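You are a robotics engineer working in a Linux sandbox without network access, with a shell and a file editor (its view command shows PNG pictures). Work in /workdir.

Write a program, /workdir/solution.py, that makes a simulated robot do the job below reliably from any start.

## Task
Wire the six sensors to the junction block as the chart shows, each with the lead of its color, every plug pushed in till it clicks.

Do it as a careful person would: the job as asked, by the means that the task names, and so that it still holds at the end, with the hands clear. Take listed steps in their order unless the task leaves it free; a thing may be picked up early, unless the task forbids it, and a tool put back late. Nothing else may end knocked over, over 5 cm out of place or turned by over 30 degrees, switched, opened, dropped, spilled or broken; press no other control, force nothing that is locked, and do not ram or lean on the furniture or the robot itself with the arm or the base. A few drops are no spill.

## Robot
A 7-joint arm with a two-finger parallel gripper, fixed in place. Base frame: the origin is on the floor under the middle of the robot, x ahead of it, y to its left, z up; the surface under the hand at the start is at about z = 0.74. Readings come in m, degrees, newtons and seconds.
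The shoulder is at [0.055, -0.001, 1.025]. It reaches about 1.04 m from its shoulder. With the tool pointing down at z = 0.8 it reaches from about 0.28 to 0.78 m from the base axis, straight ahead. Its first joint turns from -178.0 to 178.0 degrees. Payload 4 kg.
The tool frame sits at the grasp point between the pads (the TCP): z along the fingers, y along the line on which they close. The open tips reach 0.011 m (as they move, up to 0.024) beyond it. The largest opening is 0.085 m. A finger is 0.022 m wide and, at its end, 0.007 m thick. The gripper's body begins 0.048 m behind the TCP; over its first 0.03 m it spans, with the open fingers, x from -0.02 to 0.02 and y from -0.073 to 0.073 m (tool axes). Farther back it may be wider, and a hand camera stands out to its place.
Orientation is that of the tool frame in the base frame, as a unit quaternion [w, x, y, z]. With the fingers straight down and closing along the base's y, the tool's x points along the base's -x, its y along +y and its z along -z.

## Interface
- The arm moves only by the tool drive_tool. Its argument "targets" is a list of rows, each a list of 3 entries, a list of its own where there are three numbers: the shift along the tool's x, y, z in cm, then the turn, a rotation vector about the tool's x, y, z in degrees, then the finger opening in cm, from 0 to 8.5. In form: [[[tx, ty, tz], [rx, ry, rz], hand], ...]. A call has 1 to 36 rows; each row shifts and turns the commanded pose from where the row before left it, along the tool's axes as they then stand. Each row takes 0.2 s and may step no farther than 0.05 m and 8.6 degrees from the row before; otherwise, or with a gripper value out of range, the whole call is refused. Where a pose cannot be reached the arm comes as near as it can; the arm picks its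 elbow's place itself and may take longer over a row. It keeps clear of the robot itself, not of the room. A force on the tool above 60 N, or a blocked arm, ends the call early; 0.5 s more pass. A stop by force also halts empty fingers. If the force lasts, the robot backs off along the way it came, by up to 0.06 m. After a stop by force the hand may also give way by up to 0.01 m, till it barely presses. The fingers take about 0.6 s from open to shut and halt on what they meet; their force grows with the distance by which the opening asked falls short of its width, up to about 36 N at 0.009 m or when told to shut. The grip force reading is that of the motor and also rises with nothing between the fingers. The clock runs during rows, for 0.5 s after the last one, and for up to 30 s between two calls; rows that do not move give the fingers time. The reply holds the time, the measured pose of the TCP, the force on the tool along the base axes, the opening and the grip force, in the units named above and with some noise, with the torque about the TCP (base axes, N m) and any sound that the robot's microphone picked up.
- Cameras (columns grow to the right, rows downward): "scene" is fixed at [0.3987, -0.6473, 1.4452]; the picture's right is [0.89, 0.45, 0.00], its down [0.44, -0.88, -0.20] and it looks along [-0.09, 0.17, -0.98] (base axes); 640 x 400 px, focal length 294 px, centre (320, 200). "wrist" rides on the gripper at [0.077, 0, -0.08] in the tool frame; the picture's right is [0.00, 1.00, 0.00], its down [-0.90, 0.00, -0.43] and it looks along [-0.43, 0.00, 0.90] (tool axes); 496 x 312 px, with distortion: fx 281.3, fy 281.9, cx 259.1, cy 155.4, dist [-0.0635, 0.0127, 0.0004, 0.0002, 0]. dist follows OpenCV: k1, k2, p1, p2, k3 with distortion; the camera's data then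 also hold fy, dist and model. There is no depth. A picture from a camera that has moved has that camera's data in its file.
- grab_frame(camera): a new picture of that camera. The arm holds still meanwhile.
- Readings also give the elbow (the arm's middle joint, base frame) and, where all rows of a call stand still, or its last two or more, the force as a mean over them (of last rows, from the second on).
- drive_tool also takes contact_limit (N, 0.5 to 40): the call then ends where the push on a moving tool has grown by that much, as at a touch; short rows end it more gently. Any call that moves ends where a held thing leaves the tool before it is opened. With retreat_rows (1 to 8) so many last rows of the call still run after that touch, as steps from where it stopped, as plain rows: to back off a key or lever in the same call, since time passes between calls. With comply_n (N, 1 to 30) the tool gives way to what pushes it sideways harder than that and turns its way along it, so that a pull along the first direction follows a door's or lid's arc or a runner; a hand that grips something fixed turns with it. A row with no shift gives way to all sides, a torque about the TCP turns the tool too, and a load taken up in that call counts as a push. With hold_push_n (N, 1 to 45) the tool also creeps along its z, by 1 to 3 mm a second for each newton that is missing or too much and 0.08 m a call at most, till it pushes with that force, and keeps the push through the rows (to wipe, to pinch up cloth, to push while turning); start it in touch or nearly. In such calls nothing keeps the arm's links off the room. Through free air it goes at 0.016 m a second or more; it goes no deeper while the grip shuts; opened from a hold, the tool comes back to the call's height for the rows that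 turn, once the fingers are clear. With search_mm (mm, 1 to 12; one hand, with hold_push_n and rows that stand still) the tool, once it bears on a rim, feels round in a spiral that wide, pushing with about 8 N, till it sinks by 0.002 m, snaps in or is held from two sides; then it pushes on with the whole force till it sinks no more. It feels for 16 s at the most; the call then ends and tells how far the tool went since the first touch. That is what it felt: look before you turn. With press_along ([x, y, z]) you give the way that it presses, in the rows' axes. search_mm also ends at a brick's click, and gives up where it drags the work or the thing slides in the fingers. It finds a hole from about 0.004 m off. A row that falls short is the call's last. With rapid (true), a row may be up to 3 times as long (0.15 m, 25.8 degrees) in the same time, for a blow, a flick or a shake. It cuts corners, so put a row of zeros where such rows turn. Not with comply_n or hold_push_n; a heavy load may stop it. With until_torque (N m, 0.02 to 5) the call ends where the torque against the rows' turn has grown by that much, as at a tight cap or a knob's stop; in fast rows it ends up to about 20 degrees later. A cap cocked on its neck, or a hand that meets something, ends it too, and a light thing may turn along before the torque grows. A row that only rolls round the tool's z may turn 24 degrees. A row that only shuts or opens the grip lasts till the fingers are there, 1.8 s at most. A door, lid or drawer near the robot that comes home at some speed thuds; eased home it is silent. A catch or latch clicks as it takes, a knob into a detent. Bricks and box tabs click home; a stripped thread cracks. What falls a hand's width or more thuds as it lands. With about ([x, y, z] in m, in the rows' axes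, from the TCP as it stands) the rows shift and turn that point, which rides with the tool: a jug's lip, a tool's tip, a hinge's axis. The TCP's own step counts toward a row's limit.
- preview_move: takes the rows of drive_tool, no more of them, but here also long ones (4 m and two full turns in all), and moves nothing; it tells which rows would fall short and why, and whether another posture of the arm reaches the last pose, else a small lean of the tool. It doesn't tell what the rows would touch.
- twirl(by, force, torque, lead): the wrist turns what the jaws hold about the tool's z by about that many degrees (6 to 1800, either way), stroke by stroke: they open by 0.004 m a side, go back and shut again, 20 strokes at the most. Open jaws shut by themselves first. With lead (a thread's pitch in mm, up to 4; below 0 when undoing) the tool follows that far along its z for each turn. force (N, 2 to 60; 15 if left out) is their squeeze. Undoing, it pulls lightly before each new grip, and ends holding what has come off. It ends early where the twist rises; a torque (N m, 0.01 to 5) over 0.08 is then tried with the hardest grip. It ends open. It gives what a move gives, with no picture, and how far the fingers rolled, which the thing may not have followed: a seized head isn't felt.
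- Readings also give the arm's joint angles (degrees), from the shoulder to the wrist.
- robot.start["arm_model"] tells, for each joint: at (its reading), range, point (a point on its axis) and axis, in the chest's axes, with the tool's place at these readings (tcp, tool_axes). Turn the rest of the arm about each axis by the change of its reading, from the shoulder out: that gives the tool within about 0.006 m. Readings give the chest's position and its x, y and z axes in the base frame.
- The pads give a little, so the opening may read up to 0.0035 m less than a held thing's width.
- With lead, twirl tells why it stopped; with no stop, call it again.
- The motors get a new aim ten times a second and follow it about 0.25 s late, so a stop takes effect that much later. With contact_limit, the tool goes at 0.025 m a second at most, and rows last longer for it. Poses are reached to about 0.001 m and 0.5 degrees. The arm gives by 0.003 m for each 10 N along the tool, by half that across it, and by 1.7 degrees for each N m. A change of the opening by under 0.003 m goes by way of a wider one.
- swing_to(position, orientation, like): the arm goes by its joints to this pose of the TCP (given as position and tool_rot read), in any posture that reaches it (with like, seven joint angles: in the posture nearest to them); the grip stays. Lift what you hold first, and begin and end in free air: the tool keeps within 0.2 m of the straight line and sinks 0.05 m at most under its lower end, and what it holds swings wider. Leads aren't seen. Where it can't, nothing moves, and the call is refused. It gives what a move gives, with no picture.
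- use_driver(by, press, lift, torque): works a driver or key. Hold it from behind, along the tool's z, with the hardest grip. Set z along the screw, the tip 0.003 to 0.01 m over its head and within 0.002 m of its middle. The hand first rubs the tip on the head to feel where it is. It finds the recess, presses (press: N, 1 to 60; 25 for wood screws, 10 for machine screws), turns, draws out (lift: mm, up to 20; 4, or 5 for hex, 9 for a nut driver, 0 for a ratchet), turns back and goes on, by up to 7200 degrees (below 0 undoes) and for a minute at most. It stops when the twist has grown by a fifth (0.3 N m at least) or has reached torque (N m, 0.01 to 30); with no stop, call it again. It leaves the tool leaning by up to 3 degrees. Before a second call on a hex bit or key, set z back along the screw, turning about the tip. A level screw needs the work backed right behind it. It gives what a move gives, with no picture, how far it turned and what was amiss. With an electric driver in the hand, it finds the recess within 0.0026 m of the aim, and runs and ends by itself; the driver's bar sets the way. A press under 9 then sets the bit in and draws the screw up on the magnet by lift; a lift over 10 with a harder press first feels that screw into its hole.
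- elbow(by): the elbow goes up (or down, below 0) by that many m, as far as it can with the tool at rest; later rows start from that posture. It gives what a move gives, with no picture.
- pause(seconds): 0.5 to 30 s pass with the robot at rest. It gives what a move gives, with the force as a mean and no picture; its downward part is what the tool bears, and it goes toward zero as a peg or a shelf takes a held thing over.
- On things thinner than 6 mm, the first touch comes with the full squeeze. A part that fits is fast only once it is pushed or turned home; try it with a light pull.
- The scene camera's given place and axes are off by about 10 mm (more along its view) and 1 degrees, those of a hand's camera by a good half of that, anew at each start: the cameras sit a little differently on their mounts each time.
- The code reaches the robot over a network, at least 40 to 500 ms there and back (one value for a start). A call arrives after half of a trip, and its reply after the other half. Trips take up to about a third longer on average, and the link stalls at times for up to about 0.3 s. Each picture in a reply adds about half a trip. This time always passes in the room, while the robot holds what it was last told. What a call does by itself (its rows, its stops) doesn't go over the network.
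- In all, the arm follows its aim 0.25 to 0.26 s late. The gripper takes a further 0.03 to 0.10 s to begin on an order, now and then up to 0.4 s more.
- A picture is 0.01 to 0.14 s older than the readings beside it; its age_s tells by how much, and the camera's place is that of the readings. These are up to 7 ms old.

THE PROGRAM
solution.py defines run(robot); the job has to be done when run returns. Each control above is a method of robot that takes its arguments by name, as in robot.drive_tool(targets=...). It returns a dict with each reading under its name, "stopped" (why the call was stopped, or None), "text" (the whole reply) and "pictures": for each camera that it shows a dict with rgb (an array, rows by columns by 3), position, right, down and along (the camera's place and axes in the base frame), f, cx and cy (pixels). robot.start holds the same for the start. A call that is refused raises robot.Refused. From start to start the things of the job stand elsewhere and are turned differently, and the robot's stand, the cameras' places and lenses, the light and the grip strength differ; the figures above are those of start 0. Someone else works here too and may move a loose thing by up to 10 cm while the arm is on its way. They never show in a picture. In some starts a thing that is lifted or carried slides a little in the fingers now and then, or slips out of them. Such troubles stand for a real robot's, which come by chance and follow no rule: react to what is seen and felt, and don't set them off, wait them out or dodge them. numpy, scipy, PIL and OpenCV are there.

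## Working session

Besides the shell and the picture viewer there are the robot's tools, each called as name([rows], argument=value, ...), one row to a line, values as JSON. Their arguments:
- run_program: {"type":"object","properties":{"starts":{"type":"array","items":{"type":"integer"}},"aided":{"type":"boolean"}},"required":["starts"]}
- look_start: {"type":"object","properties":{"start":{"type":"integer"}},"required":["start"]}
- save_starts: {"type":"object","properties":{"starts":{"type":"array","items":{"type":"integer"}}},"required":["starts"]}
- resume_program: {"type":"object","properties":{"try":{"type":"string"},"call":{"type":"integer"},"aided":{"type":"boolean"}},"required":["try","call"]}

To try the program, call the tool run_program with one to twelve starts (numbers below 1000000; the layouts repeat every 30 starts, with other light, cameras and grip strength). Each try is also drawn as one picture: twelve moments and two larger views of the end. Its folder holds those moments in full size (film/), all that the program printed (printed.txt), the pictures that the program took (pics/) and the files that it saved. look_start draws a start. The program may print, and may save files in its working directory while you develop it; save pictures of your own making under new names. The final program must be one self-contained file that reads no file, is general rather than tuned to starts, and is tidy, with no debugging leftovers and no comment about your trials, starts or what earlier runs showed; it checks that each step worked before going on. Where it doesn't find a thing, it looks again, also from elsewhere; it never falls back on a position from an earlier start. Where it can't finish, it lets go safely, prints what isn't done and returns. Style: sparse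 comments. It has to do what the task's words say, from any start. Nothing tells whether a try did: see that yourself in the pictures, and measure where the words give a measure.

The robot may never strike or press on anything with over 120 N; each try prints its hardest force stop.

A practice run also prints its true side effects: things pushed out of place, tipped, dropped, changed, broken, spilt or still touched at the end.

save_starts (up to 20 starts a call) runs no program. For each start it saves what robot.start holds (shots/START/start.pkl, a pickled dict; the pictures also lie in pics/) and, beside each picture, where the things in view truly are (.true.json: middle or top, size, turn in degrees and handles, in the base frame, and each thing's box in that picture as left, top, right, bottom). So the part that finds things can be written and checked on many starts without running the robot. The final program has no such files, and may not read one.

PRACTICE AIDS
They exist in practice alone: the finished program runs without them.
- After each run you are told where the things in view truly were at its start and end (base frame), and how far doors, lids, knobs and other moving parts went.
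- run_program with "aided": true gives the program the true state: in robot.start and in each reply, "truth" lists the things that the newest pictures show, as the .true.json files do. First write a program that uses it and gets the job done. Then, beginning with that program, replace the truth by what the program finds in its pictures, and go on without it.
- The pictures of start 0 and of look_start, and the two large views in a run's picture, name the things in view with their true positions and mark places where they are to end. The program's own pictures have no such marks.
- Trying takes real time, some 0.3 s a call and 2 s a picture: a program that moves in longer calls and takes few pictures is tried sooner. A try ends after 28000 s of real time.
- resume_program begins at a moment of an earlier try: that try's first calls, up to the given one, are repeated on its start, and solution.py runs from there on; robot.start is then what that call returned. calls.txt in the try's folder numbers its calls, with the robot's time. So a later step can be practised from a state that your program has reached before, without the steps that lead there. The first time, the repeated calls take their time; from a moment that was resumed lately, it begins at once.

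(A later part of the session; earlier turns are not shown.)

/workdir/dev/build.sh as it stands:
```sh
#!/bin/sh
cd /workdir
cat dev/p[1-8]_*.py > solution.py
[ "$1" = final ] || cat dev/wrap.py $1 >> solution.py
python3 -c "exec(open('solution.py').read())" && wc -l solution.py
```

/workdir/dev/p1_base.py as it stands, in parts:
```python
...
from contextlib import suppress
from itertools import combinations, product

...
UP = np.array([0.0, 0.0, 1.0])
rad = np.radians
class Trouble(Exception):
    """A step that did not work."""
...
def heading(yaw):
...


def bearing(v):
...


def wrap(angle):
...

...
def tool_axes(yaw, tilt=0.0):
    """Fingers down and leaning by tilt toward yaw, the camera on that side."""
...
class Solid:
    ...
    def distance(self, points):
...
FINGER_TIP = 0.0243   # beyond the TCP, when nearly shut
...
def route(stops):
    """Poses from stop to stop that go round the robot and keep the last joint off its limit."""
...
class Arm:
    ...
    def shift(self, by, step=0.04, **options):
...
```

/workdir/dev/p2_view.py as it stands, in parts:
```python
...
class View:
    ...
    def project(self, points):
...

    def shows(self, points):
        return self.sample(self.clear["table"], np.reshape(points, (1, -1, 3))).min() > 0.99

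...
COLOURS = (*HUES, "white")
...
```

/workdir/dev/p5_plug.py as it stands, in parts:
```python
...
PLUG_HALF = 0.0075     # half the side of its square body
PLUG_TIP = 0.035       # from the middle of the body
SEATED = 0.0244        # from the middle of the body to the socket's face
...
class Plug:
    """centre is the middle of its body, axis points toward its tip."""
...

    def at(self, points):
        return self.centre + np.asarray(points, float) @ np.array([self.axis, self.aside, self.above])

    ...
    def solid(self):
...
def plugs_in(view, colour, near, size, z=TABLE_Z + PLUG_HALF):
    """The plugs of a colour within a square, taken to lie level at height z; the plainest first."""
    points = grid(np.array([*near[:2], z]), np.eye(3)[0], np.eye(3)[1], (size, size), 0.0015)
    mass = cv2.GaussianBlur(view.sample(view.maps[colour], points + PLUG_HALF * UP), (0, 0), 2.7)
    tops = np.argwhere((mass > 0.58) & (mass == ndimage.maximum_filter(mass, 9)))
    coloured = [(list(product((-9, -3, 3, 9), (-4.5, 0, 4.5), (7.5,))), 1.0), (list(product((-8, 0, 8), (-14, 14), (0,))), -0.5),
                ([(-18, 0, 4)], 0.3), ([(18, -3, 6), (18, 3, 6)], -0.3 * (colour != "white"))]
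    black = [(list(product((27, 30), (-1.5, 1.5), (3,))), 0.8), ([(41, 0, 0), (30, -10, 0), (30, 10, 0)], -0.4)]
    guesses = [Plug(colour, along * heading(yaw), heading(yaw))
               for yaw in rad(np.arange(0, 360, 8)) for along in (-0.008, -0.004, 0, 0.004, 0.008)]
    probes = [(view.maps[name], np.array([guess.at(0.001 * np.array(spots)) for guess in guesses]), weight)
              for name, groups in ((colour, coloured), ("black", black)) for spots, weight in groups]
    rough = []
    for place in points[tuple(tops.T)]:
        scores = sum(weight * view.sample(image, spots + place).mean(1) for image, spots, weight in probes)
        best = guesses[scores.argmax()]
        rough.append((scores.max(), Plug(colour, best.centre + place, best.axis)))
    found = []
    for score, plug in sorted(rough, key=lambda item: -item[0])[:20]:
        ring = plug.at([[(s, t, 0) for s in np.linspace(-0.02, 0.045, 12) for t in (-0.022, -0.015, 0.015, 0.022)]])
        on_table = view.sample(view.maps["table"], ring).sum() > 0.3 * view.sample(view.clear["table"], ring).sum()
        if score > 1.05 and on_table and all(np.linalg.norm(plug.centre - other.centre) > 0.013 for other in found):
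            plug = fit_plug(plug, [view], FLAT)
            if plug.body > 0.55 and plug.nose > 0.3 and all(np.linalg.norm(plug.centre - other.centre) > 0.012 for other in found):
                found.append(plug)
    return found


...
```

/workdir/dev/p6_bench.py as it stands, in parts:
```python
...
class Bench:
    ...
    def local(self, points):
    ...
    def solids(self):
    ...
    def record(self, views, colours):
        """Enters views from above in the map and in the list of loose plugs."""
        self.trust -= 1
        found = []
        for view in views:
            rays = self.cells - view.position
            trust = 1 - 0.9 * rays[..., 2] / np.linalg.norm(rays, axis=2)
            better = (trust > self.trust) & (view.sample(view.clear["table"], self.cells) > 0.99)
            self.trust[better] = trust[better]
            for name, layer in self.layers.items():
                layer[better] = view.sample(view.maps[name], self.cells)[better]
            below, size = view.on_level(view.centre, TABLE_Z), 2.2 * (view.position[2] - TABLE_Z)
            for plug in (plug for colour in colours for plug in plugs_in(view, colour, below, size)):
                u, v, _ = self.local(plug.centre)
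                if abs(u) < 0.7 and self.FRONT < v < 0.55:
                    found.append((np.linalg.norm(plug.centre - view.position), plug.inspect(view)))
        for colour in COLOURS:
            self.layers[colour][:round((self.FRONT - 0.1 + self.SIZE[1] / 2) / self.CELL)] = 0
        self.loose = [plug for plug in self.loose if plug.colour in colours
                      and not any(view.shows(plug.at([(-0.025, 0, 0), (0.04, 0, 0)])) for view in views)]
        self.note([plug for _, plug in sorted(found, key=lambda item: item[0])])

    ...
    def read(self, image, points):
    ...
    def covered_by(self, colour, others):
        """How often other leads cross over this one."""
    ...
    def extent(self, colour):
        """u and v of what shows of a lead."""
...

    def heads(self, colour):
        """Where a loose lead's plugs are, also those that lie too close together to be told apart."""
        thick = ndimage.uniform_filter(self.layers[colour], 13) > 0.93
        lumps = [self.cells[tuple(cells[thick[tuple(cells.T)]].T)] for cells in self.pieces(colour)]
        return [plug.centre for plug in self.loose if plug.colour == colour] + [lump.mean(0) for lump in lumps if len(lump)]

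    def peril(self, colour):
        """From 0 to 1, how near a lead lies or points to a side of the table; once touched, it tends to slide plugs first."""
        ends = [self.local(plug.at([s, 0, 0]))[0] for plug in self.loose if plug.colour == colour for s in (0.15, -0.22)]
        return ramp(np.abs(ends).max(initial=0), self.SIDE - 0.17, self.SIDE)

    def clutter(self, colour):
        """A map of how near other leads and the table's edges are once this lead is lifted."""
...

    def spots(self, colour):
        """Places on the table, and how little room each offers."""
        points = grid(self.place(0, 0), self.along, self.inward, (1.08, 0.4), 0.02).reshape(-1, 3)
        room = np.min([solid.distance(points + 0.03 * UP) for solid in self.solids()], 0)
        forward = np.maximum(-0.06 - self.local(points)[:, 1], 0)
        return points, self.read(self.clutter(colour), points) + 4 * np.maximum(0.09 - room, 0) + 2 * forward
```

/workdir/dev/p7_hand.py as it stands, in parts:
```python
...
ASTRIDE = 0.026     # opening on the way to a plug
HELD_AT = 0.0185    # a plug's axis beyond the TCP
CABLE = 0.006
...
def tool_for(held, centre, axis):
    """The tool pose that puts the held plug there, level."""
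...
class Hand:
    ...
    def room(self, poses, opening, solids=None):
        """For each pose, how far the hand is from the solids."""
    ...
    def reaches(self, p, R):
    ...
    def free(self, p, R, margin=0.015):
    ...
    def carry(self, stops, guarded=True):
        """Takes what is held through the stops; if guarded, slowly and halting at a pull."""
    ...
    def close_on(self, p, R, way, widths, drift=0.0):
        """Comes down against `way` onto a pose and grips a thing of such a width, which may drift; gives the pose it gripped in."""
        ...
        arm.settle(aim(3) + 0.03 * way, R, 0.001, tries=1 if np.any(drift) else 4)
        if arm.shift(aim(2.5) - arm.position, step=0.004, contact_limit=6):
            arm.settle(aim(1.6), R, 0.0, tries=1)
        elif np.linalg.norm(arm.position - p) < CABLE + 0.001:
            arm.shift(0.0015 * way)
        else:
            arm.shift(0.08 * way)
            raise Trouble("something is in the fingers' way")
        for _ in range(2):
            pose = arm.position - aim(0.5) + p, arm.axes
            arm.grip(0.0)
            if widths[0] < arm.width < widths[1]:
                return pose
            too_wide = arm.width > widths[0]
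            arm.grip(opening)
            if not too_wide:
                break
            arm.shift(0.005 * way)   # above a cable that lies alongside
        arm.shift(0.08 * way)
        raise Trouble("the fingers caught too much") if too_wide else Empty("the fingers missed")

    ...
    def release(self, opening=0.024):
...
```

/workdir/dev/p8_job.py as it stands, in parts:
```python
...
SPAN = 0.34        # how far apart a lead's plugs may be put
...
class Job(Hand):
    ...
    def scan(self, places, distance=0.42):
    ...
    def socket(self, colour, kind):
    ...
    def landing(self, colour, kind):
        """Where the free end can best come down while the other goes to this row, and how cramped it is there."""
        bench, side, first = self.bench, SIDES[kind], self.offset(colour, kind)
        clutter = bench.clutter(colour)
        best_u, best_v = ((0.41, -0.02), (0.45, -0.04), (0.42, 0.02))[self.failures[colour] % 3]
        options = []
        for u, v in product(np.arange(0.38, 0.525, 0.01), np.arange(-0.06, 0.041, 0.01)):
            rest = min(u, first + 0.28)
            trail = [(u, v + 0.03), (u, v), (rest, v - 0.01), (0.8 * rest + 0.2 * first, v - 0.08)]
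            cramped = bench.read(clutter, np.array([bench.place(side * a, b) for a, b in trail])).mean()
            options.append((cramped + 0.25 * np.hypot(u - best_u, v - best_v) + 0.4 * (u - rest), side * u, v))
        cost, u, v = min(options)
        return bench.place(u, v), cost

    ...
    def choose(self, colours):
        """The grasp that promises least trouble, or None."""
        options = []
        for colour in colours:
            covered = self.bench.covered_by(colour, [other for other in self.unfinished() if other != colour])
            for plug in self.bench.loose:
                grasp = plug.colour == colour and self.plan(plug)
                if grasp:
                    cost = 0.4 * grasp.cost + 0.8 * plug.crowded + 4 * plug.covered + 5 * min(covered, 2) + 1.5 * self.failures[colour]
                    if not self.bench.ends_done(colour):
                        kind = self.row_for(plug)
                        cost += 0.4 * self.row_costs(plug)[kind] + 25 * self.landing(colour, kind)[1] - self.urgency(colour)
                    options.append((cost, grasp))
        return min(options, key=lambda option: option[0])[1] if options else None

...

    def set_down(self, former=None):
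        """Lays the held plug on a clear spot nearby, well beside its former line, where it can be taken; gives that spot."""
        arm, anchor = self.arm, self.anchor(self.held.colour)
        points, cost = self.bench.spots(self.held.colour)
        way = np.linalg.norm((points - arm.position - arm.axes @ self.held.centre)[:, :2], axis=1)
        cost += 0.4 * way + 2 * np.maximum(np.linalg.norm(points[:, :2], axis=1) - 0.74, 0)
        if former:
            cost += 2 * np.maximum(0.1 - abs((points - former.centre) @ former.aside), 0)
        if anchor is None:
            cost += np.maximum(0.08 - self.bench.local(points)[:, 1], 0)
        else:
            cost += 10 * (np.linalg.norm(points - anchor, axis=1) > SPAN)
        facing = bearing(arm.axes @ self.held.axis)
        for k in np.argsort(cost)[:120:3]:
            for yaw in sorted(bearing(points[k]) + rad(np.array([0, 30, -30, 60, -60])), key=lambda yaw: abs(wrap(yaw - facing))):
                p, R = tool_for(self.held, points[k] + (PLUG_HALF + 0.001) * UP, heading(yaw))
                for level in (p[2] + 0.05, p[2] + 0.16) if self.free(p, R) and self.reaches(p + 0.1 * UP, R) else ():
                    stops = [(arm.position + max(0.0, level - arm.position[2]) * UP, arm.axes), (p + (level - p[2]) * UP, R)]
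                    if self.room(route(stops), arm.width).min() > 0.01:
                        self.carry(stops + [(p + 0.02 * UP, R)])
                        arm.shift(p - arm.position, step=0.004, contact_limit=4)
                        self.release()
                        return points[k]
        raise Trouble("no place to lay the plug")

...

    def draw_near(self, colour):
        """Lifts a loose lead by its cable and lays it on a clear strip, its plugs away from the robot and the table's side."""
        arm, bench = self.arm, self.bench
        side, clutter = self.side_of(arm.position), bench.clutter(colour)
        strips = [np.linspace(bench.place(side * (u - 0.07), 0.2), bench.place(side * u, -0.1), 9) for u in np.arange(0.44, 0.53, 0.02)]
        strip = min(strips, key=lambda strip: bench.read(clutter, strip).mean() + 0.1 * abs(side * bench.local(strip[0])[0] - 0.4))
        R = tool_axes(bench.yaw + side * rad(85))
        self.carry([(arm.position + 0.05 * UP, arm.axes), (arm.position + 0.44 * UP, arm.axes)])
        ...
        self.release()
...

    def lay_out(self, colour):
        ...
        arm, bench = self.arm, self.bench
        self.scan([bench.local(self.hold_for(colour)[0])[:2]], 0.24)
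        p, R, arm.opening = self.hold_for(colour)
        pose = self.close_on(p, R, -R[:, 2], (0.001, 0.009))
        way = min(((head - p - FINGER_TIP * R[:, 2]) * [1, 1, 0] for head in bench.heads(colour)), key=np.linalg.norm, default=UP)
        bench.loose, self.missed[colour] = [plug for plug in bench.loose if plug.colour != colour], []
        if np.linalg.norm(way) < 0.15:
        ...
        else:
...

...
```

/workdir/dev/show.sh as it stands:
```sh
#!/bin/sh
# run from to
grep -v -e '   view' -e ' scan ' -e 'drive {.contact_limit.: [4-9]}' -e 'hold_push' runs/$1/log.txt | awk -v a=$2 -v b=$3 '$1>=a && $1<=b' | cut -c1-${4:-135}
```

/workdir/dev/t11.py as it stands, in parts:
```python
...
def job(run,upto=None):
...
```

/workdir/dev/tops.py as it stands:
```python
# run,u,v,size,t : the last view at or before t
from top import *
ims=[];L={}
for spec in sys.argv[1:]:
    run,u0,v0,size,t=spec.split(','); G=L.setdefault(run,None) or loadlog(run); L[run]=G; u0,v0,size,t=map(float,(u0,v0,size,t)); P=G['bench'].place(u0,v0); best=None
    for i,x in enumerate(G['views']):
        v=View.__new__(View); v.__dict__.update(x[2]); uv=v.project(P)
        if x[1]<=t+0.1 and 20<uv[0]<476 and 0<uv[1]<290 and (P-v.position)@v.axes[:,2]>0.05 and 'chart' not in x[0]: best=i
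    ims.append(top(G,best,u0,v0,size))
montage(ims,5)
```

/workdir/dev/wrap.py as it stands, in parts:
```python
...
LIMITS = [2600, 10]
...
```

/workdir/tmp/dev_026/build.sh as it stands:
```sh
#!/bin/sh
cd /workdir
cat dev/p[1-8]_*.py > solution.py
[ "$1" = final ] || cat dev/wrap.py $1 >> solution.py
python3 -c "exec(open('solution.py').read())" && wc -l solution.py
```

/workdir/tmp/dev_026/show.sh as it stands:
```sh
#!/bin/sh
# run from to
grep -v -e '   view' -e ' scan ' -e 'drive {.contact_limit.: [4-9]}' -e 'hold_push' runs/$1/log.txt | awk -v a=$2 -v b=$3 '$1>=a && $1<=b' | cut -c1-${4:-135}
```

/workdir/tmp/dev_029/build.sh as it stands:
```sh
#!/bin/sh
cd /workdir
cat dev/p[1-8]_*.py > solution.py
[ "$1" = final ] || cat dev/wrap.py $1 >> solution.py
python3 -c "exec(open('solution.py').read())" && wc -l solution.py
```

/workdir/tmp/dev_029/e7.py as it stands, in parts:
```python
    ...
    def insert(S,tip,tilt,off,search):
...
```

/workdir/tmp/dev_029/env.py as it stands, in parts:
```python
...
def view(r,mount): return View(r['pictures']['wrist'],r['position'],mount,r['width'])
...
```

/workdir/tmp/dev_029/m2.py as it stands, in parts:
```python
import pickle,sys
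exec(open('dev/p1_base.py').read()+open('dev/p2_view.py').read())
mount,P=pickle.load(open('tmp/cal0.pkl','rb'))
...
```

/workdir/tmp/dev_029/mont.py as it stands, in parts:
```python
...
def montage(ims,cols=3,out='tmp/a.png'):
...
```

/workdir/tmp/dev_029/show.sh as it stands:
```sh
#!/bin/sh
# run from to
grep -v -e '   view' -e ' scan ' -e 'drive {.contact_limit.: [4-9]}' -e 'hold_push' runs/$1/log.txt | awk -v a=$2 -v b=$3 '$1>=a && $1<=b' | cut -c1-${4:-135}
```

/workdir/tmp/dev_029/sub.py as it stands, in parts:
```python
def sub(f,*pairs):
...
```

```bash
cd /workdir; dev/show.sh 034_start127 400 1480 170 | grep -v "refit\|pushed\|took"; R=034_start127; python3 dev/tops.py $R,-0.4,0.12,0.5,170 $R,0.4,0.12,0.5,170 $R,-0.4,0.12,0.5,330 $R,-0.4,0.12,0.5,975 $R,-0.4,0.12,0.5,1015 $R,0.45,0.15,0.5,480 $R,0.45,0.15,0.5,490 $R,0.45,0.2,0.5,1240 $R,0.45,0.25,0.4,1281 $R,0.45,0.2,0.5,1360
```

```text
 406.5  sight white[0.423, -0.047, 0.007] y-43 p0 b0.92 n0.88
 406.5  take white[0.423, -0.047, 0.007] y-43 p0 b0.92 n0.88 flip1 tilt0 roll0 op0.026 cost0.0 direct 
 476.4 WIRE orange[0.463, 0.27, 0.007] y-24 p0 b0.93 n0.63 flip1 tilt30 roll0 op0.026 cost3.0 INDIRECT []
 488.1 !! TROUBLE in sight the plug is not where it was | None | w 0.0253 [0.444, 0.218, 0.107] 
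 515.6 WIRE yellow[0.335, 0.18, 0.007] y-2 p0 b0.94 n0.70 flip1 tilt0 roll0 op0.026 cost0.0 direct []
 541.0  sight yellow[0.335, 0.18, 0.007] y-2 p0 b0.95 n0.85
 541.0  take yellow[0.335, 0.18, 0.007] y-2 p0 b0.95 n0.85 flip1 tilt0 roll0 op0.026 cost0.0 direct 
 608.8  laid [-0.42, -0.04, 0.0]
 653.1 WIRE yellow[-0.454, -0.022, 0.007] y28 p0 b0.94 n0.65 flip1 tilt0 roll0 op0.026 cost0.0 direct ['S']
 664.8  sight yellow[-0.454, -0.023, 0.007] y28 p0 b0.95 n0.83
 664.8  take yellow[-0.454, -0.023, 0.007] y28 p0 b0.95 n0.83 flip1 tilt0 roll0 op0.026 cost0.0 direct 
 733.0 WIRE blue[-0.315, 0.25, 0.007] y-24 p0 b0.94 n0.70 flip1 tilt10 roll0 op0.026 cost0.3 direct []
 745.1  sight blue[-0.315, 0.249, 0.007] y-25 p0 b0.95 n0.87
 745.1  take blue[-0.315, 0.249, 0.007] y-25 p0 b0.95 n0.87 flip1 tilt10 roll0 op0.026 cost0.3 direct 
 809.9  laid [0.41, -0.02, 0.0]
 852.0 WIRE blue[0.422, -0.013, 0.007] y-32 p0 b0.93 n0.74 flip1 tilt0 roll0 op0.026 cost0.0 direct ['X']
 862.0  sight blue[0.422, -0.012, 0.007] y-32 p0 b0.95 n0.86
 862.0  take blue[0.422, -0.012, 0.007] y-32 p0 b0.95 n0.86 flip1 tilt0 roll0 op0.026 cost0.0 direct 
 934.8 SEARCH red
 974.9 DRAG red
 974.9  hold [-0.458, 0.206, 0.027] 0.014
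 983.4  hold [-0.458, 0.206, 0.027] 0.014
1009.2  set down [-0.34, 0.2, 0.0]
1012.3 WIRE red[-0.314, 0.241, 0.007] y-35 p0 b0.93 n0.82 flip1 tilt0 roll0 op0.026 cost0.0 direct []
1018.1  sight red[-0.291, 0.28, 0.007] y-39 p0 b0.94 n0.87
1018.1  take red[-0.291, 0.28, 0.007] y-39 p0 b0.94 n0.87 flip1 tilt10 roll0 op0.026 cost0.3 direct DRIFT [ 6.6 -4.   0. ]
1086.0  laid [0.45, -0.04, 0.0]
1134.6 WIRE red[0.328, -0.015, 0.007] y-21 p0 b0.91 n0.77 flip1 tilt20 roll0 op0.026 cost0.9 direct ['X']
1143.1  sight red[0.328, -0.015, 0.007] y-22 p0 b0.95 n0.86
1143.1  take red[0.328, -0.015, 0.007] y-22 p0 b0.95 n0.86 flip1 tilt20 roll0 op0.026 cost0.9 direct 
1213.1 SEARCH orange
1269.9 WIRE orange[0.587, 0.267, 0.007] y-64 p0 b0.95 n0.87 flip1 tilt40 roll9 op0.026 cost4.3 INDIRECT []
1280.2  sight orange[0.586, 0.267, 0.007] y-63 p0 b0.94 n0.91
1280.2 !! TROUBLE in pick_up the plug is hemmed in | None | w 0.0258 [0.528, 0.224, 0.098] 
1312.2 WIRE orange[0.591, 0.237, 0.007] y-52 p0 b0.90 n0.93 flip1 tilt40 roll9 op0.021 cost5.7 INDIRECT []
1324.2  sight orange[0.591, 0.237, 0.007] y-52 p0 b0.95 n0.87 crowded
1324.2  take orange[0.591, 0.237, 0.007] y-52 p0 b0.95 n0.87 crowded flip1 tilt40 roll9 op0.021 cost5.7 INDIRECT 
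1352.3  set down [0.48, 0.04, 0.0]
1364.0 WIRE orange[0.474, 0.044, 0.007] y-1 p0 b0.93 n0.76 flip1 tilt0 roll0 op0.026 cost0.0 direct []
1372.9  sight orange[0.474, 0.043, 0.007] y-1 p0 b0.94 n0.87
1372.9  take orange[0.474, 0.043, 0.007] y-1 p0 b0.94 n0.87 flip1 tilt0 roll0 op0.026 cost0.0 direct 
1400.8 !! TROUBLE in carry the lead caught or slipped | stopped in row 21: the force on the tool changed by as much as was asked; the commanded pose now lies on the row's
1454.7  laid [-0.42, 0.02, 0.0]
```

View /workdir/tmp/a.png

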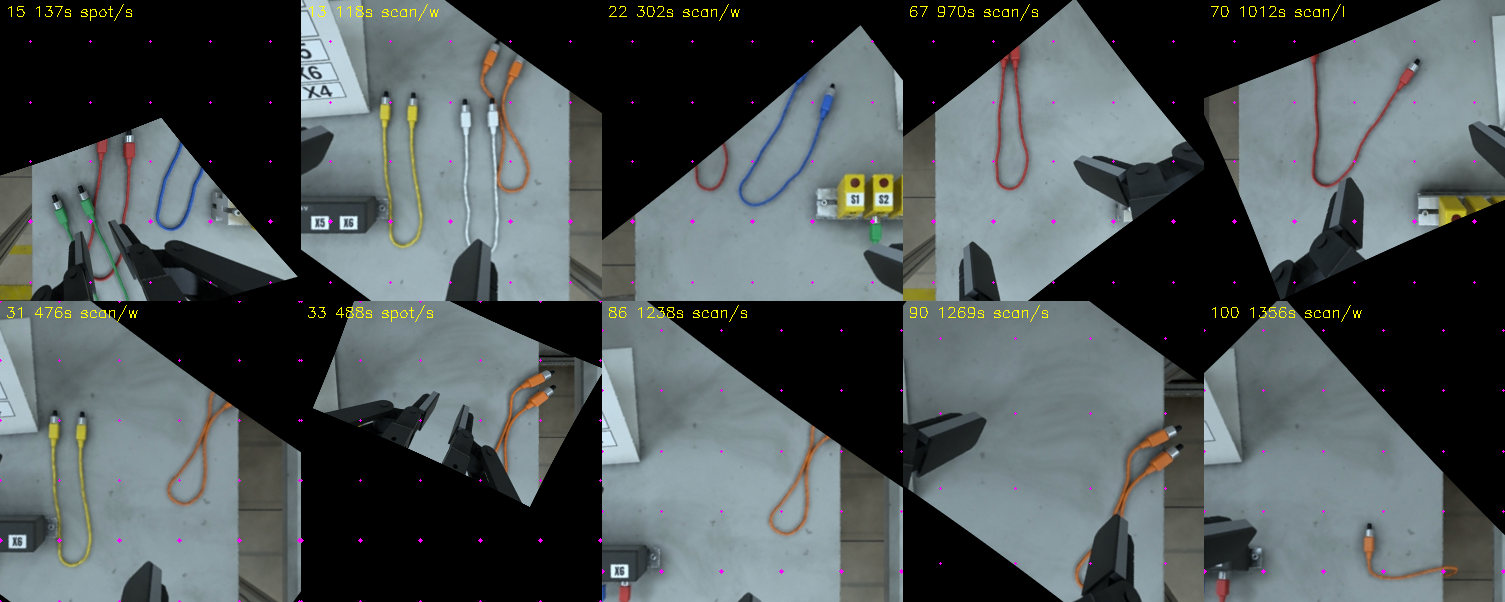

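```bash
cd /workdir; rm -rf tmp/dev_034; cp -r dev tmp/dev_034; cd dev; cat sub.py; python3 - <<'EOF'
from sub import sub
sub('p1_base.py', 'from itertools import combinations, product', 'from itertools import combinations, permutations, product')
sub('p2_view.py', '''    def shows(self, points):''', '''    def frames(self, points):
        uv = self.project(points)
        return bool(np.all((uv > 0) & (uv < self.rgb.shape[1::-1])))

    def shows(self, points):''')
sub('p5_plug.py', '''    def at(self, points):
        return self.centre''', '''    def plain(self):
        return self.body > 0.7 and self.nose > 0.45

    def at(self, points):
        return self.centre''',
'''        if score > 1.05 and on_table and all(''', '''        whole = view.frames(plug.at([(-PLUG_TIP, 0, 0), (0.03, 0, 0)]))
        if score > 1.05 and on_table and whole and all(''')
sub('p6_bench.py', 'if abs(u) < 0.7 and self.FRONT < v < 0.55:', 'if abs(u) < self.SIDE + 0.1 * plug.plain() and self.FRONT < v < 0.55:',
'''    def heads(self, colour):''', '''    def plugs(self, colour):
        """The loose plugs of a colour that were seen plainly."""
        return [plug for plug in self.loose if plug.colour == colour and plug.plain()]

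    def heads(self, colour):''',
'''[plug.centre for plug in self.loose if plug.colour == colour] + [lump''', '''[plug.centre for plug in self.plugs(colour)] + [lump''',
'''for plug in self.loose if plug.colour == colour for s in (0.15, -0.22)]''', '''for plug in self.plugs(colour) for s in (0.15, -0.22)]''',
'''    def spots(self, colour):''', '''    def open_ahead(self, point, yaw):
        """Whether a plug there could slide on for a while without falling or getting under something."""
        ahead = point + 0.02 * UP + np.outer((0.06, 0.12, 0.18), heading(yaw))
        u, v, _ = self.local(ahead).T
        return abs(u).max() < self.SIDE - 0.08 and v.min() > -0.1 and min(solid.distance(ahead).min() for solid in self.solids()) > 0.025

    def spots(self, colour):''')
sub('p8_job.py',
'for u, v in product(np.arange(0.38, 0.525, 0.01), np.arange(-0.06, 0.041, 0.01)):',
'for u, v in product(np.arange(0.38, max(0.495 - 0.02 * self.failures[colour], 0.455), 0.01), np.arange(-0.06, 0.041, 0.01)):',
'4 * plug.covered + 5 * min(covered, 2) + 1.5 * self.failures[colour]', '4 * plug.covered + 9 * min(covered, 1.5) + 1.5 * self.failures[colour]',
('    def set_down(self, former=None):', '    def draw_near(self, colour):'), '''    def resting_places(self, former):
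        """Clear spots nearby and headings for the held plug, the best first; if it had a former line, well beside that."""
        arm, bench, anchor = self.arm, self.bench, self.anchor(self.held.colour)
        points, cost = bench.spots(self.held.colour)
        way = np.linalg.norm((points - arm.position - arm.axes @ self.held.centre)[:, :2], axis=1)
        cost += 0.4 * way + 2 * np.maximum(np.linalg.norm(points[:, :2], axis=1) - 0.74, 0)
        if former:
            cost += 2 * np.maximum(0.1 - abs((points - former.centre) @ former.aside), 0)
        if anchor is None:
            u, v, _ = bench.local(points).T
            cost += np.maximum(0.08 - v, 0) + np.maximum(abs(u) - 0.42, 0)
        else:
            cost += 10 * (np.linalg.norm(points - anchor, axis=1) > SPAN)
        facing = bearing(arm.axes @ self.held.axis)
        options = [(cost[k] + 0.02 * abs(wrap(yaw - facing)) + 0.1 * (anchor is None and not bench.open_ahead(points[k], yaw)), k, yaw)
                   for k in np.argsort(cost)[:120:2] for yaw in bearing(points[k]) + rad(np.array([0, 30, -30, 60, -60]))]
        return [(points[k], yaw) for _, k, yaw in sorted(options)]

    def set_down(self, former=None):
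        """Lays the held plug where it can be taken again; gives that spot."""
        arm = self.arm
        for spot, yaw in self.resting_places(former):
            p, R = tool_for(self.held, spot + (PLUG_HALF + 0.001) * UP, heading(yaw))
            for level in (p[2] + 0.05, p[2] + 0.16) if self.free(p, R) and self.reaches(p + 0.1 * UP, R) else ():
                stops = [(arm.position + max(0.0, level - arm.position[2]) * UP, arm.axes), (p + (level - p[2]) * UP, R)]
                if self.room(route(stops), arm.width).min() > 0.01:
                    self.carry(stops + [(p + 0.02 * UP, R)])
                    arm.shift(p - arm.position, step=0.004, contact_limit=4)
                    self.release()
                    return spot
        raise Trouble("no place to lay the plug")

    def necks(self, colour):
        """Grips right behind one of two plugs that touch, with a finger between their cables."""
        for plug, twin in permutations(self.bench.plugs(colour), 2):
            ahead = twin.centre - plug.centre
            if np.linalg.norm(ahead) < 0.03 and ahead @ plug.axis > -0.008 and plug.axis @ twin.axis > 0.8:
                gap = (twin.at([-0.037 - ahead @ plug.axis, 0, 0]) - plug.centre) @ plug.aside
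                yield plug.at([-0.037, np.sign(gap) * min(0.0, abs(gap) / 2 - 0.0107), -PLUG_HALF]), plug.axis, PINCH

    def stretches(self, colour):
        """Grips where a lead's cable lies by itself, those close behind a plug first."""
        bench = self.bench
        places = bench.extent(colour)
        points = bench.origin + places @ [bench.along, bench.inward]
        ways = np.min([np.linalg.norm(points - head, axis=1) for head in bench.heads(colour)] + [np.ones(len(points))], 0)
        cost = abs(ways - 0.065) + bench.read(bench.clutter(colour), points) + 0.3 * abs(abs(places[:, 0]) - 0.43)
        cost += np.random.default_rng(self.failures[colour]).uniform(0, 0.02, len(points))
        cost += 5 * np.maximum(np.linalg.norm(points[:, :2], axis=1) - 0.88, 0)
        for k in np.argsort(cost)[::9]:
            around = points[np.linalg.norm(points - points[k], axis=1) < 0.012]
            middle = around.mean(0)
            spread, axes = np.linalg.eigh(np.cov((around - middle)[:, :2].T, bias=True))
            along = heading(bearing(axes[:, 1]))
            for opening in (ASTRIDE, PINCH) if spread[0] < 0.0025 ** 2 and spread[1] > 0.006 ** 2 else ():
                steps = product((-0.011, 0, 0.011), np.outer((-1, 1), np.linspace(0.008, opening * 0.6 + 0.008, 6)).ravel())
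                if bench.read(bench.layers["table"], middle + np.array(list(steps)) @ [along, np.cross(UP, along)]).min() > 0.3:
                    yield middle, along, opening

    def hold_for(self, colour):
        """Tool pose and opening to grip a loose lead by its cable."""
        for middle, along, opening in chain(self.necks(colour), self.stretches(colour)):
            outward = along * np.sign(along @ middle)
            if all(np.linalg.norm((middle - place)[:2]) > 0.008 for place in self.missed[colour]):
                for tilt, way in product(rad(np.array([0, 15, 30, 40])), (1, -1)):
                    R = tool_axes(bearing(way * outward), way * tilt)
                    p = middle + (0.001 + 0.011 * np.sin(tilt)) * UP - FINGER_TIP * R[:, 2]
                    if all(self.room([(at, R)], opening)[0] > 0.004 and self.reaches(at, R) for at in (p, p - 0.07 * R[:, 2])):
                        return p, R, opening
        raise Trouble("the lead offers no hold")

''',
'''        self.scan([bench.local(self.hold_for(colour)[0])[:2]], 0.24)
        p, R, arm.opening = self.hold_for(colour)
        pose = self.close_on(p, R, -R[:, 2], (0.001, 0.009))
        way = min(((head - p - FINGER_TIP * R[:, 2]) * [1, 1, 0] for head in bench.heads(colour)), key=np.linalg.norm, default=UP)
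''', '''        for _ in range(2):
            place = self.hold_for(colour)[0]
            head = min(bench.heads(colour), key=lambda head: np.linalg.norm(head - place), default=place)
            self.scan([bench.local((place + head) / 2 if np.linalg.norm(head - place) < 0.15 else place)[:2]], 0.24)
            p, R, arm.opening = self.hold_for(colour)
            if np.linalg.norm(p - place) < 0.04:
                break
        self.missed[colour].append(p + FINGER_TIP * R[:, 2])
        pose = self.close_on(p, R, -R[:, 2], (0.001, 0.009))
        way = min(((head - p - FINGER_TIP * R[:, 2]) * [1, 1, 0] for head in bench.heads(colour)), key=np.linalg.norm, default=UP)
''')
sub('p1_base.py', 'import combinations,', 'import chain, combinations,')
sub('p7_hand.py', '''HELD_AT =''', '''PINCH = 0.014       # and to a cable with little room
HELD_AT =''')
EOF
grep -n "def draw_near" p8_job.py; cd ..; dev/build.sh; cat dev/t12.py; cat dev/lg.py
```

```text
def sub(f,*pairs):
    s=open(f'/workdir/dev/{f}').read()
    for a,b in zip(pairs[::2],pairs[1::2]):
        if isinstance(a,tuple):
            i=s.index(a[0]); j=s.index(a[1],i+1) if a[1] else len(s); s=s[:i]+b+s[j:]
        else:
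            assert s.count(a)==1,(f,a,s.count(a)); s=s.replace(a,b)
    open(f'/workdir/dev/{f}','w').write(s)
290:    def draw_near(self, colour):
1857 solution.py
# offline: hold_for on logged states
from top import *
ims=[]
for spec in sys.argv[1:]:
    run,col,t=spec.split(','); G=loadlog(run); s=int(run.split('start')[1])%30
    class FR: start=pickle.load(open(f'shots/{s}/start.pkl','rb'))
    J=Job(FR); J.bench=B=G['bench']; J.wiring=G['wiring']; J.mount=G['mount']
    idx=[i for i,x in enumerate(G['views']) if x[0].startswith('scan') and x[1]<=float(t)+0.1][-6:]
    for i in idx: B.record([getview(G,i)[0]],[col])
    t0=time.time()
    try: p,R,op=J.hold_for(col)
    except Trouble as e: print(spec,e); continue
    tip=p+FINGER_TIP*R[:,2]; u,v,_=B.local(tip); print(spec,B.local(tip).round(3),op,'%.1fs'%(time.time()-t0),[float(np.linalg.norm(q-p).round(3)) for q in B.heads(col)])
    pts=grid(B.place(u,v),B.along,-B.inward,(0.3,0.3),0.001); im=np.dstack([B.read(B.layers[col],pts)*255,B.read(B.layers['table'],pts)*120,B.read(B.layers['table'],pts)*120]).astype(np.uint8).copy()
    for side in (-1,1):
        q=B.local(p+finger(op,side)[0]@R.T)[[0,1,3,2]]; cv2.polylines(im,[np.int32(np.c_[150+(q[:,0]-u)*1000,150-(q[:,1]-v)*1000])],True,(255,255,0))
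    ims.append(im[:300,:300])
montage(ims,5)
from env import *
def loadlog(run):
    G=pickle.load(open(f'runs/{run}/log.pkl','rb'))
    rows=[Row('S',[0,0,0],0),Row('X',[0,0,0],0)]; [r.set(v) for r,v in zip(rows,G['rows'])]
    G['bench']=Bench(rows,Chart(*G['chart'])); return G
def getview(G,i,solids=None):
    tag,t,d,held,seated=G['views'][i][:5]; v=View.__new__(View); v.time=t; v.__dict__.update(d); v.rgb=cv2.imdecode(d['rgb'],1)
    B=G['bench']; B.seated={}
    for c,k in seated:
        row=B.rows[k]; B.seated[c,k]=Plug(c,row.sockets[G['wiring'][c][k=='X']]-SEATED*row.inward,row.inward)
    v.sort_colours(B.solids() if solids is None else solids)
    h=None
    if held: h=Plug.__new__(Plug); h.__dict__.update(held)
    return v,h
if __name__=='__main__':
    G=pickle.load(open(f'runs/{sys.argv[1]}/log.pkl','rb')); ims=[]
    idx=[i for i,x in enumerate(G['views']) if sys.argv[2] in x[0]][:12] if not sys.argv[2].isdigit() else map(int,sys.argv[2:])
    for i in idx:
        im=cv2.imdecode(G['views'][i][2]['rgb'],1); cv2.putText(im,'%d %s'%(i,G['views'][i][0][:14]),(5,16),0,0.5,(255,0,255),2); ims.append(im)
    montage(ims,min(3,len(ims)))
```

```bash
cd /workdir; python3 dev/t12.py 034_start136,white,1227.2 034_start136,white,1232.2 034_start136,white,1315.9 034_start136,white,1402.7 034_start136,white,1575.1 034_start142,white,1738.1 034_start127,red,983.4 034_start94,white,1371.2 034_start94,white,1465.8 034_start127,orange,1270 2>&1 | tail -12; python3 - <<'EOF'
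import sys; sys.path.insert(0,'dev')
from t11 import *
J=job('034_start94'); B=J.bench
print({c:(int(B.covered_by(c,[o for o in COLOURS if o!=c])),round(float(B.peril(c)),2)) for c in COLOURS})
EOF
```

```text
034_start136,white,1227.2 [0.374 0.23  0.001] 0.014 0.0s [0.041, 0.045]
034_start136,white,1232.2 [0.374 0.23  0.001] 0.014 0.0s [0.041, 0.045]
034_start136,white,1315.9 [0.398 0.161 0.001] 0.014 0.0s [0.041, 0.045]
034_start136,white,1402.7 [0.448 0.085 0.001] 0.014 0.0s [0.041, 0.046]
034_start136,white,1575.1 [0.448 0.084 0.001] 0.014 0.0s [0.041, 0.046]
034_start142,white,1738.1 [0.318 0.163 0.001] 0.014 0.0s [0.041, 0.054]
034_start127,red,983.4 [-0.488  0.244  0.006] 0.014 0.1s [0.053, 0.056, 0.057]
034_start94,white,1371.2 [0.449 0.249 0.006] 0.014 0.1s [0.053, 0.071]
034_start94,white,1465.8 [0.485 0.286 0.008] 0.026 5.2s []
034_start127,orange,1270 [0.517 0.14  0.004] 0.014 0.1s [0.152, 0.13, 0.134]
{'red': (2, 0.96), 'orange': (0, 0.51), 'yellow': (0, 0.0), 'green': (0, 0.5), 'blue': (0, 0.0), 'white': (0, 0.28)}
```

View /workdir/tmp/a.png

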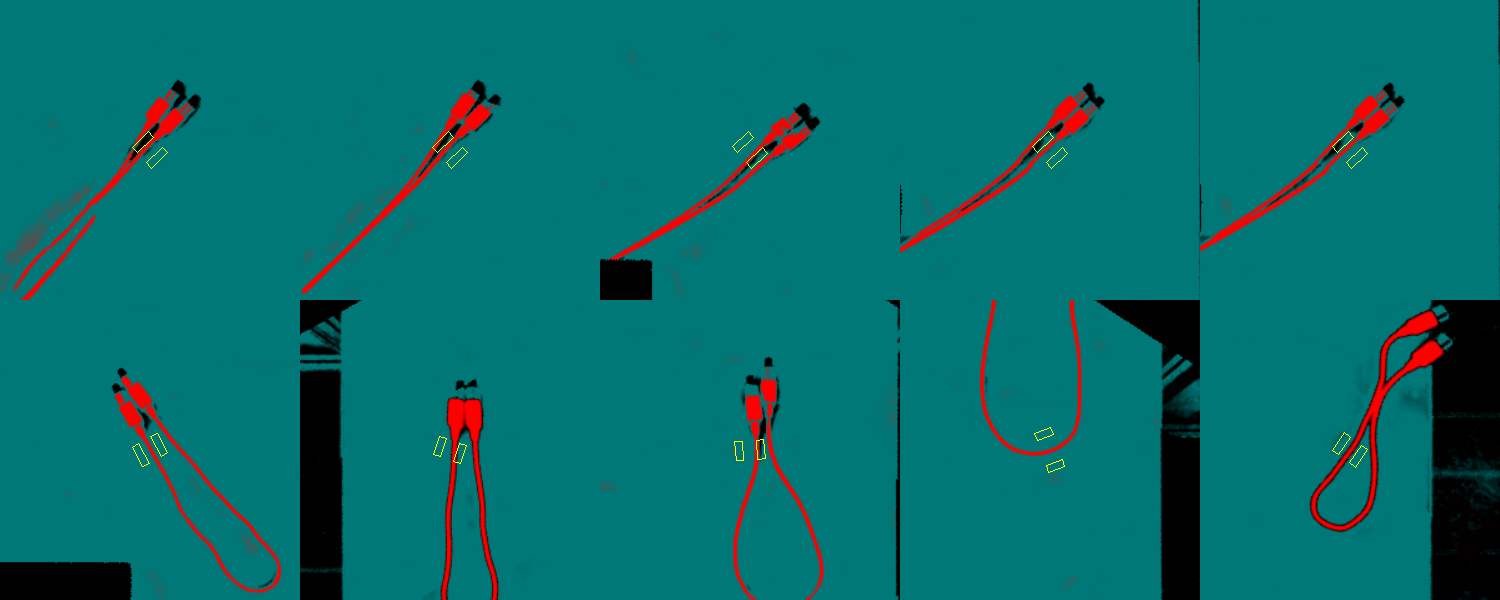

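```bash
cd /workdir/dev; python3 - <<'EOF'
from sub import sub
sub('p8_job.py', ('            ahead = twin.centre - plug.centre\n', '    def stretches('), '''            if np.linalg.norm(twin.centre - plug.centre) < 0.03 and plug.axis @ twin.axis > 0.8:
                line = Plug(colour, plug.centre, plug.axis + twin.axis)
                ahead, gap = np.array([line.axis, line.aside]) @ (twin.centre - plug.centre)
                if ahead > -0.008:
                    yield line.at([-0.037, np.sign(gap) * min(0.0, abs(gap) / 2 - 0.0107), -PLUG_HALF]), line.axis, PINCH

''')
EOF
cd ..; dev/build.sh; cat > dev/t13.py <<'EOF'
# offline: colour maps of the first scan with covered counts
from t11 import *
from top import montage
C=dict(red=(0,0,255),orange=(0,140,255),yellow=(0,255,255),green=(0,200,0),blue=(255,80,0),white=(255,255,255))
ims=[]
for run in sys.argv[1:]:
    J=job(run); B=J.bench
    cov={c:int(B.covered_by(c,[o for o in COLOURS if o!=c])) for c in COLOURS}
    im=np.dstack([B.layers['table']*70]*3)
    for c in COLOURS: im=im+B.layers[c][...,None]*np.array(C[c])
    im=np.clip(im,0,255).astype(np.uint8)[::-1]
    im=np.hstack([im[190:620,150:500],im[190:620,780:1130]]).copy()
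    cv2.putText(im,'%d '%(int(run.split('start')[1])%30)+' '.join('%s%d'%(c[:3],n) for c,n in cov.items() if n),(5,20),0,0.7,(255,0,255),2)
    ims.append(cv2.resize(im,None,fx=0.72,fy=0.72,interpolation=cv2.INTER_AREA))
montage(ims,3)
EOF
python3 - <<'EOF'
import glob,os
best={}
for d in sorted(glob.glob('runs/0*_start*')):
    if os.path.exists(d+'/log.pkl') and int(d[5:8])>=20: best[int(d.split('start')[1])%30]=d[5:]
print(sorted(best.items()))
EOF
```

```text
1858 solution.py
[(1, '026_start31'), (2, '029_start62'), (4, '034_start94'), (7, '034_start127'), (11, '029_start71'), (16, '034_start136'), (19, '033_start49'), (22, '034_start142'), (25, '033_start55')]
```

```bash
cd /workdir; ls runs | sed 's/.*start//' | awk '{print $1%30}' | sort -n | uniq -c | tr '\n' ';'; echo; timeout 500 python3 dev/t13.py 026_start31 029_start62 034_start94 034_start127 029_start71 034_start136 033_start49 034_start142 033_start55; awk '$2>1170 && $2<1180 || $3>1170 && $3<1180' runs/034_start136/calls.txt | head; head -3 runs/034_start136/calls.txt; cat dev/x_crawl.py
```

```text
     10 0;      3 1;      9 2;      9 4;      8 7;      1 8;      4 11;      1 15;     12 16;      5 19;      1 21;      9 22;      7 25;      1 26;      1 28;
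461 1170.6 s drive_tool
462 1171.4 s drive_tool
463 1171.5 s grab_frame
464 1173.5 s drive_tool
465 1174.3 s drive_tool
466 1174.4 s grab_frame
467 1178.4 s drive_tool
468 1179.1 s drive_tool
469 1179.2 s grab_frame
1 1.6 s drive_tool
2 10.2 s swing_to
3 11.0 s drive_tool
COL, SIDE_ = 'white', 1
def _work(self):
    self.prepare(); b, arm, side = self.bench, self.arm, SIDE_
    self.unfinished = lambda: [COL]
    for trial in range(12):
        self.scan([(0.4, 0.3), (0.4, 0.05)])
        self.failures[COL] = trial
        try:
            g = self.lay_out(COL); t0 = arm.time
            print([_P(self, p) for p in b.loose], end=' ')
            if not g: print('no grasp'); continue
            g2 = self.pick_up(g, True)
            print('moved', ((g2.plug.centre - g.plug.centre) * 1000).round(), 'in %.1f s; took at %.1f' % (g2.plug.time - g.plug.time, arm.time - t0), arm.width, _H(self.held), end=' ')
            p = arm.position; arm.shift(0.03 * UP); self.refit_held(); print(_H(self.held))
            arm.move(p + 0.002 * UP); self.release()
        except Trouble as t:
            print(t); self.let_go()
Job.work = _work
LIMITS[:] = [9000, 30]
```

View /workdir/tmp/a.png

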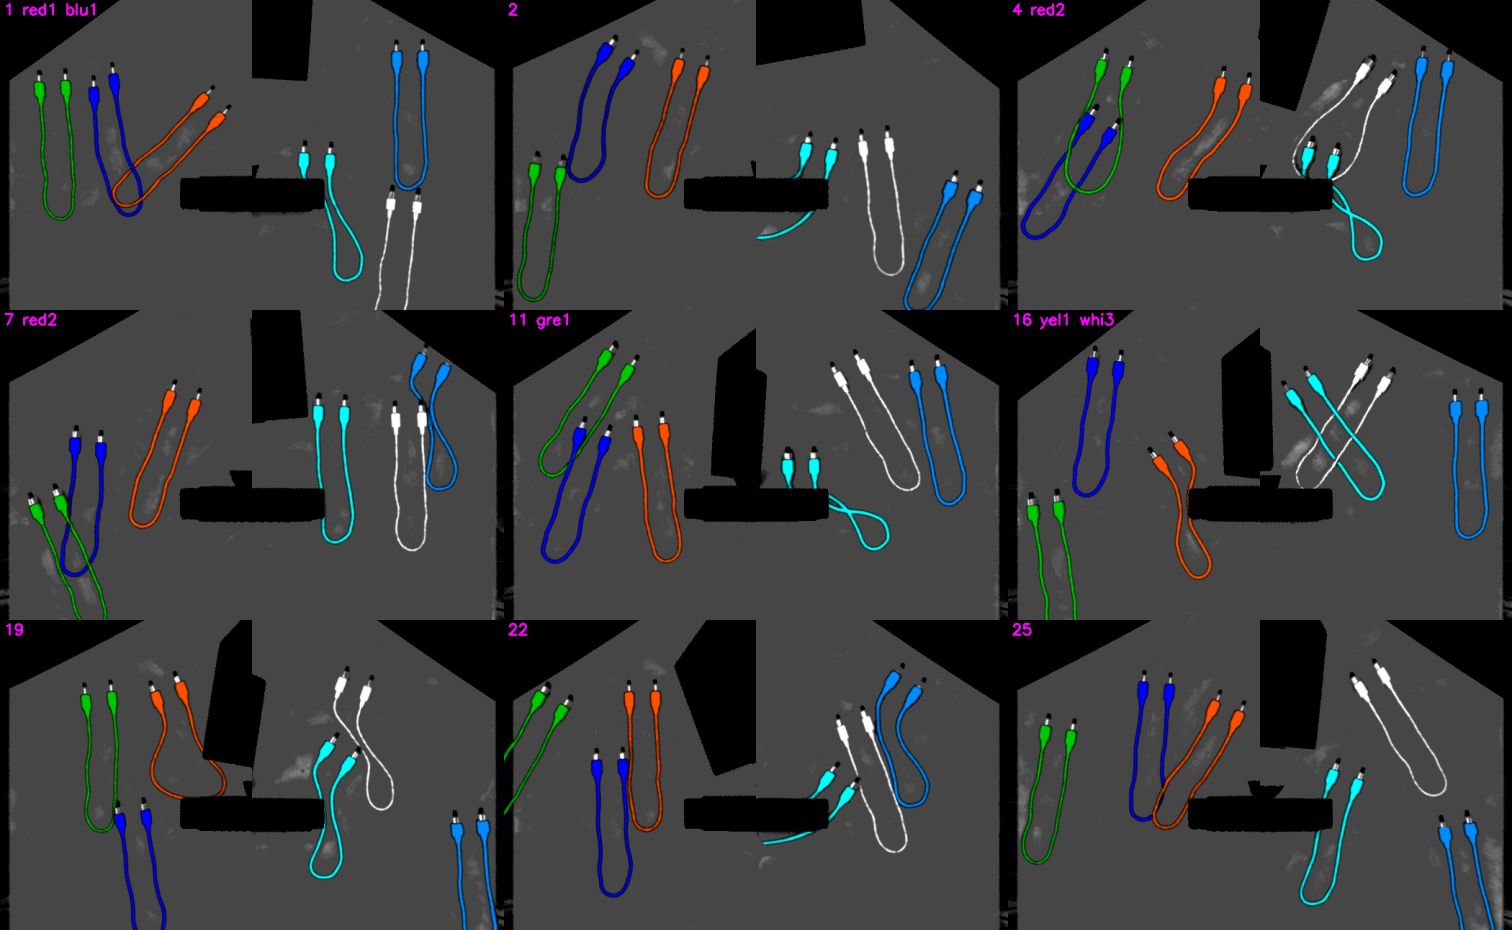

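```bash
cd /workdir; cat > dev/x_neck.py <<'EOF'
_prep = Job.prepare
def _p2(self):
    _prep(self)
    for c in COLOURS:
        for k in 'SX' if c != 'white' else '':
            s, i = self.socket(c, k); self.bench.seated[c, k] = Plug(c, s - SEATED * i, i)
Job.prepare = _p2
LIMITS[:] = [9000, 30]
EOF
dev/build.sh dev/x_neck.py
```

```text
1866 solution.py
```

resume_program(try="034_start136", call=465)

```text
start 136: the program ran to its end; ended at 1584 s after 190 calls; force stops 0; side effects: none; picture: runs/035_start136/film.png
truly, at the start (base frame, m): yellow lead middle [0.593, -0.226, 0.745]; yellow plug middle [0.689, -0.132, 0.748], turned -56.0 degrees; yellow plug middle [0.714, -0.169, 0.748], turned -56.0 degrees; green lead middle [0.365, 0.628, 0.743]; orange lead middle [0.539, -0.44, 0.743]; orange plug middle [0.67, -0.413, 0.747], turned -88.0 degrees; orange plug middle [0.672, -0.458, 0.747], turned -88.0 degrees; blue lead middle [0.468, 0.399, 0.743]; red lead middle [0.61, 0.563, 0.743]; white lead middle [0.611, -0.202, 0.744]; white plug middle [0.734, -0.254, 0.747], turned -122.0 degrees; white plug middle [0.712, -0.292, 0.747], turned -121.0 degrees; wiring chart middle [0.659, 0.122, 0.873], turned -89.0 degrees
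truly, at the end (base frame, m): yellow lead middle [0.375, 0.179, 0.767]; yellow plug middle [0.456, 0.01, 0.781], turned -90.0 degrees; yellow plug middle [0.456, 0.349, 0.781], turned -89.0 degrees; green lead middle [0.377, 0.138, 0.762]; green plug middle [0.456, -0.03, 0.781], turned -91.0 degrees; green plug middle [0.456, 0.309, 0.78], turned -89.0 degrees; orange lead middle [0.357, 0.16, 0.761]; orange plug middle [0.456, 0.05, 0.781], turned -90.0 degrees; orange plug middle [0.456, 0.27, 0.78], turned -89.0 degrees; blue lead middle [0.384, 0.064, 0.763]; blue plug middle [0.456, -0.11, 0.781], turned -91.0 degrees; blue plug middle [0.456, 0.23, 0.781], turned -89.0 degrees; red lead middle [0.371, 0.022, 0.766]; red plug middle [0.456, -0.15, 0.78], turned -91.0 degrees; red plug middle [0.456, 0.19, 0.781], turned -89.0 degrees; white lead middle [0.354, 0.04, 0.77]
All six sensors are wired.
cpu 75 views 42 1581.0  ['survey failed', '1340:search white', '1397:drag white', '1425:setdown']
```

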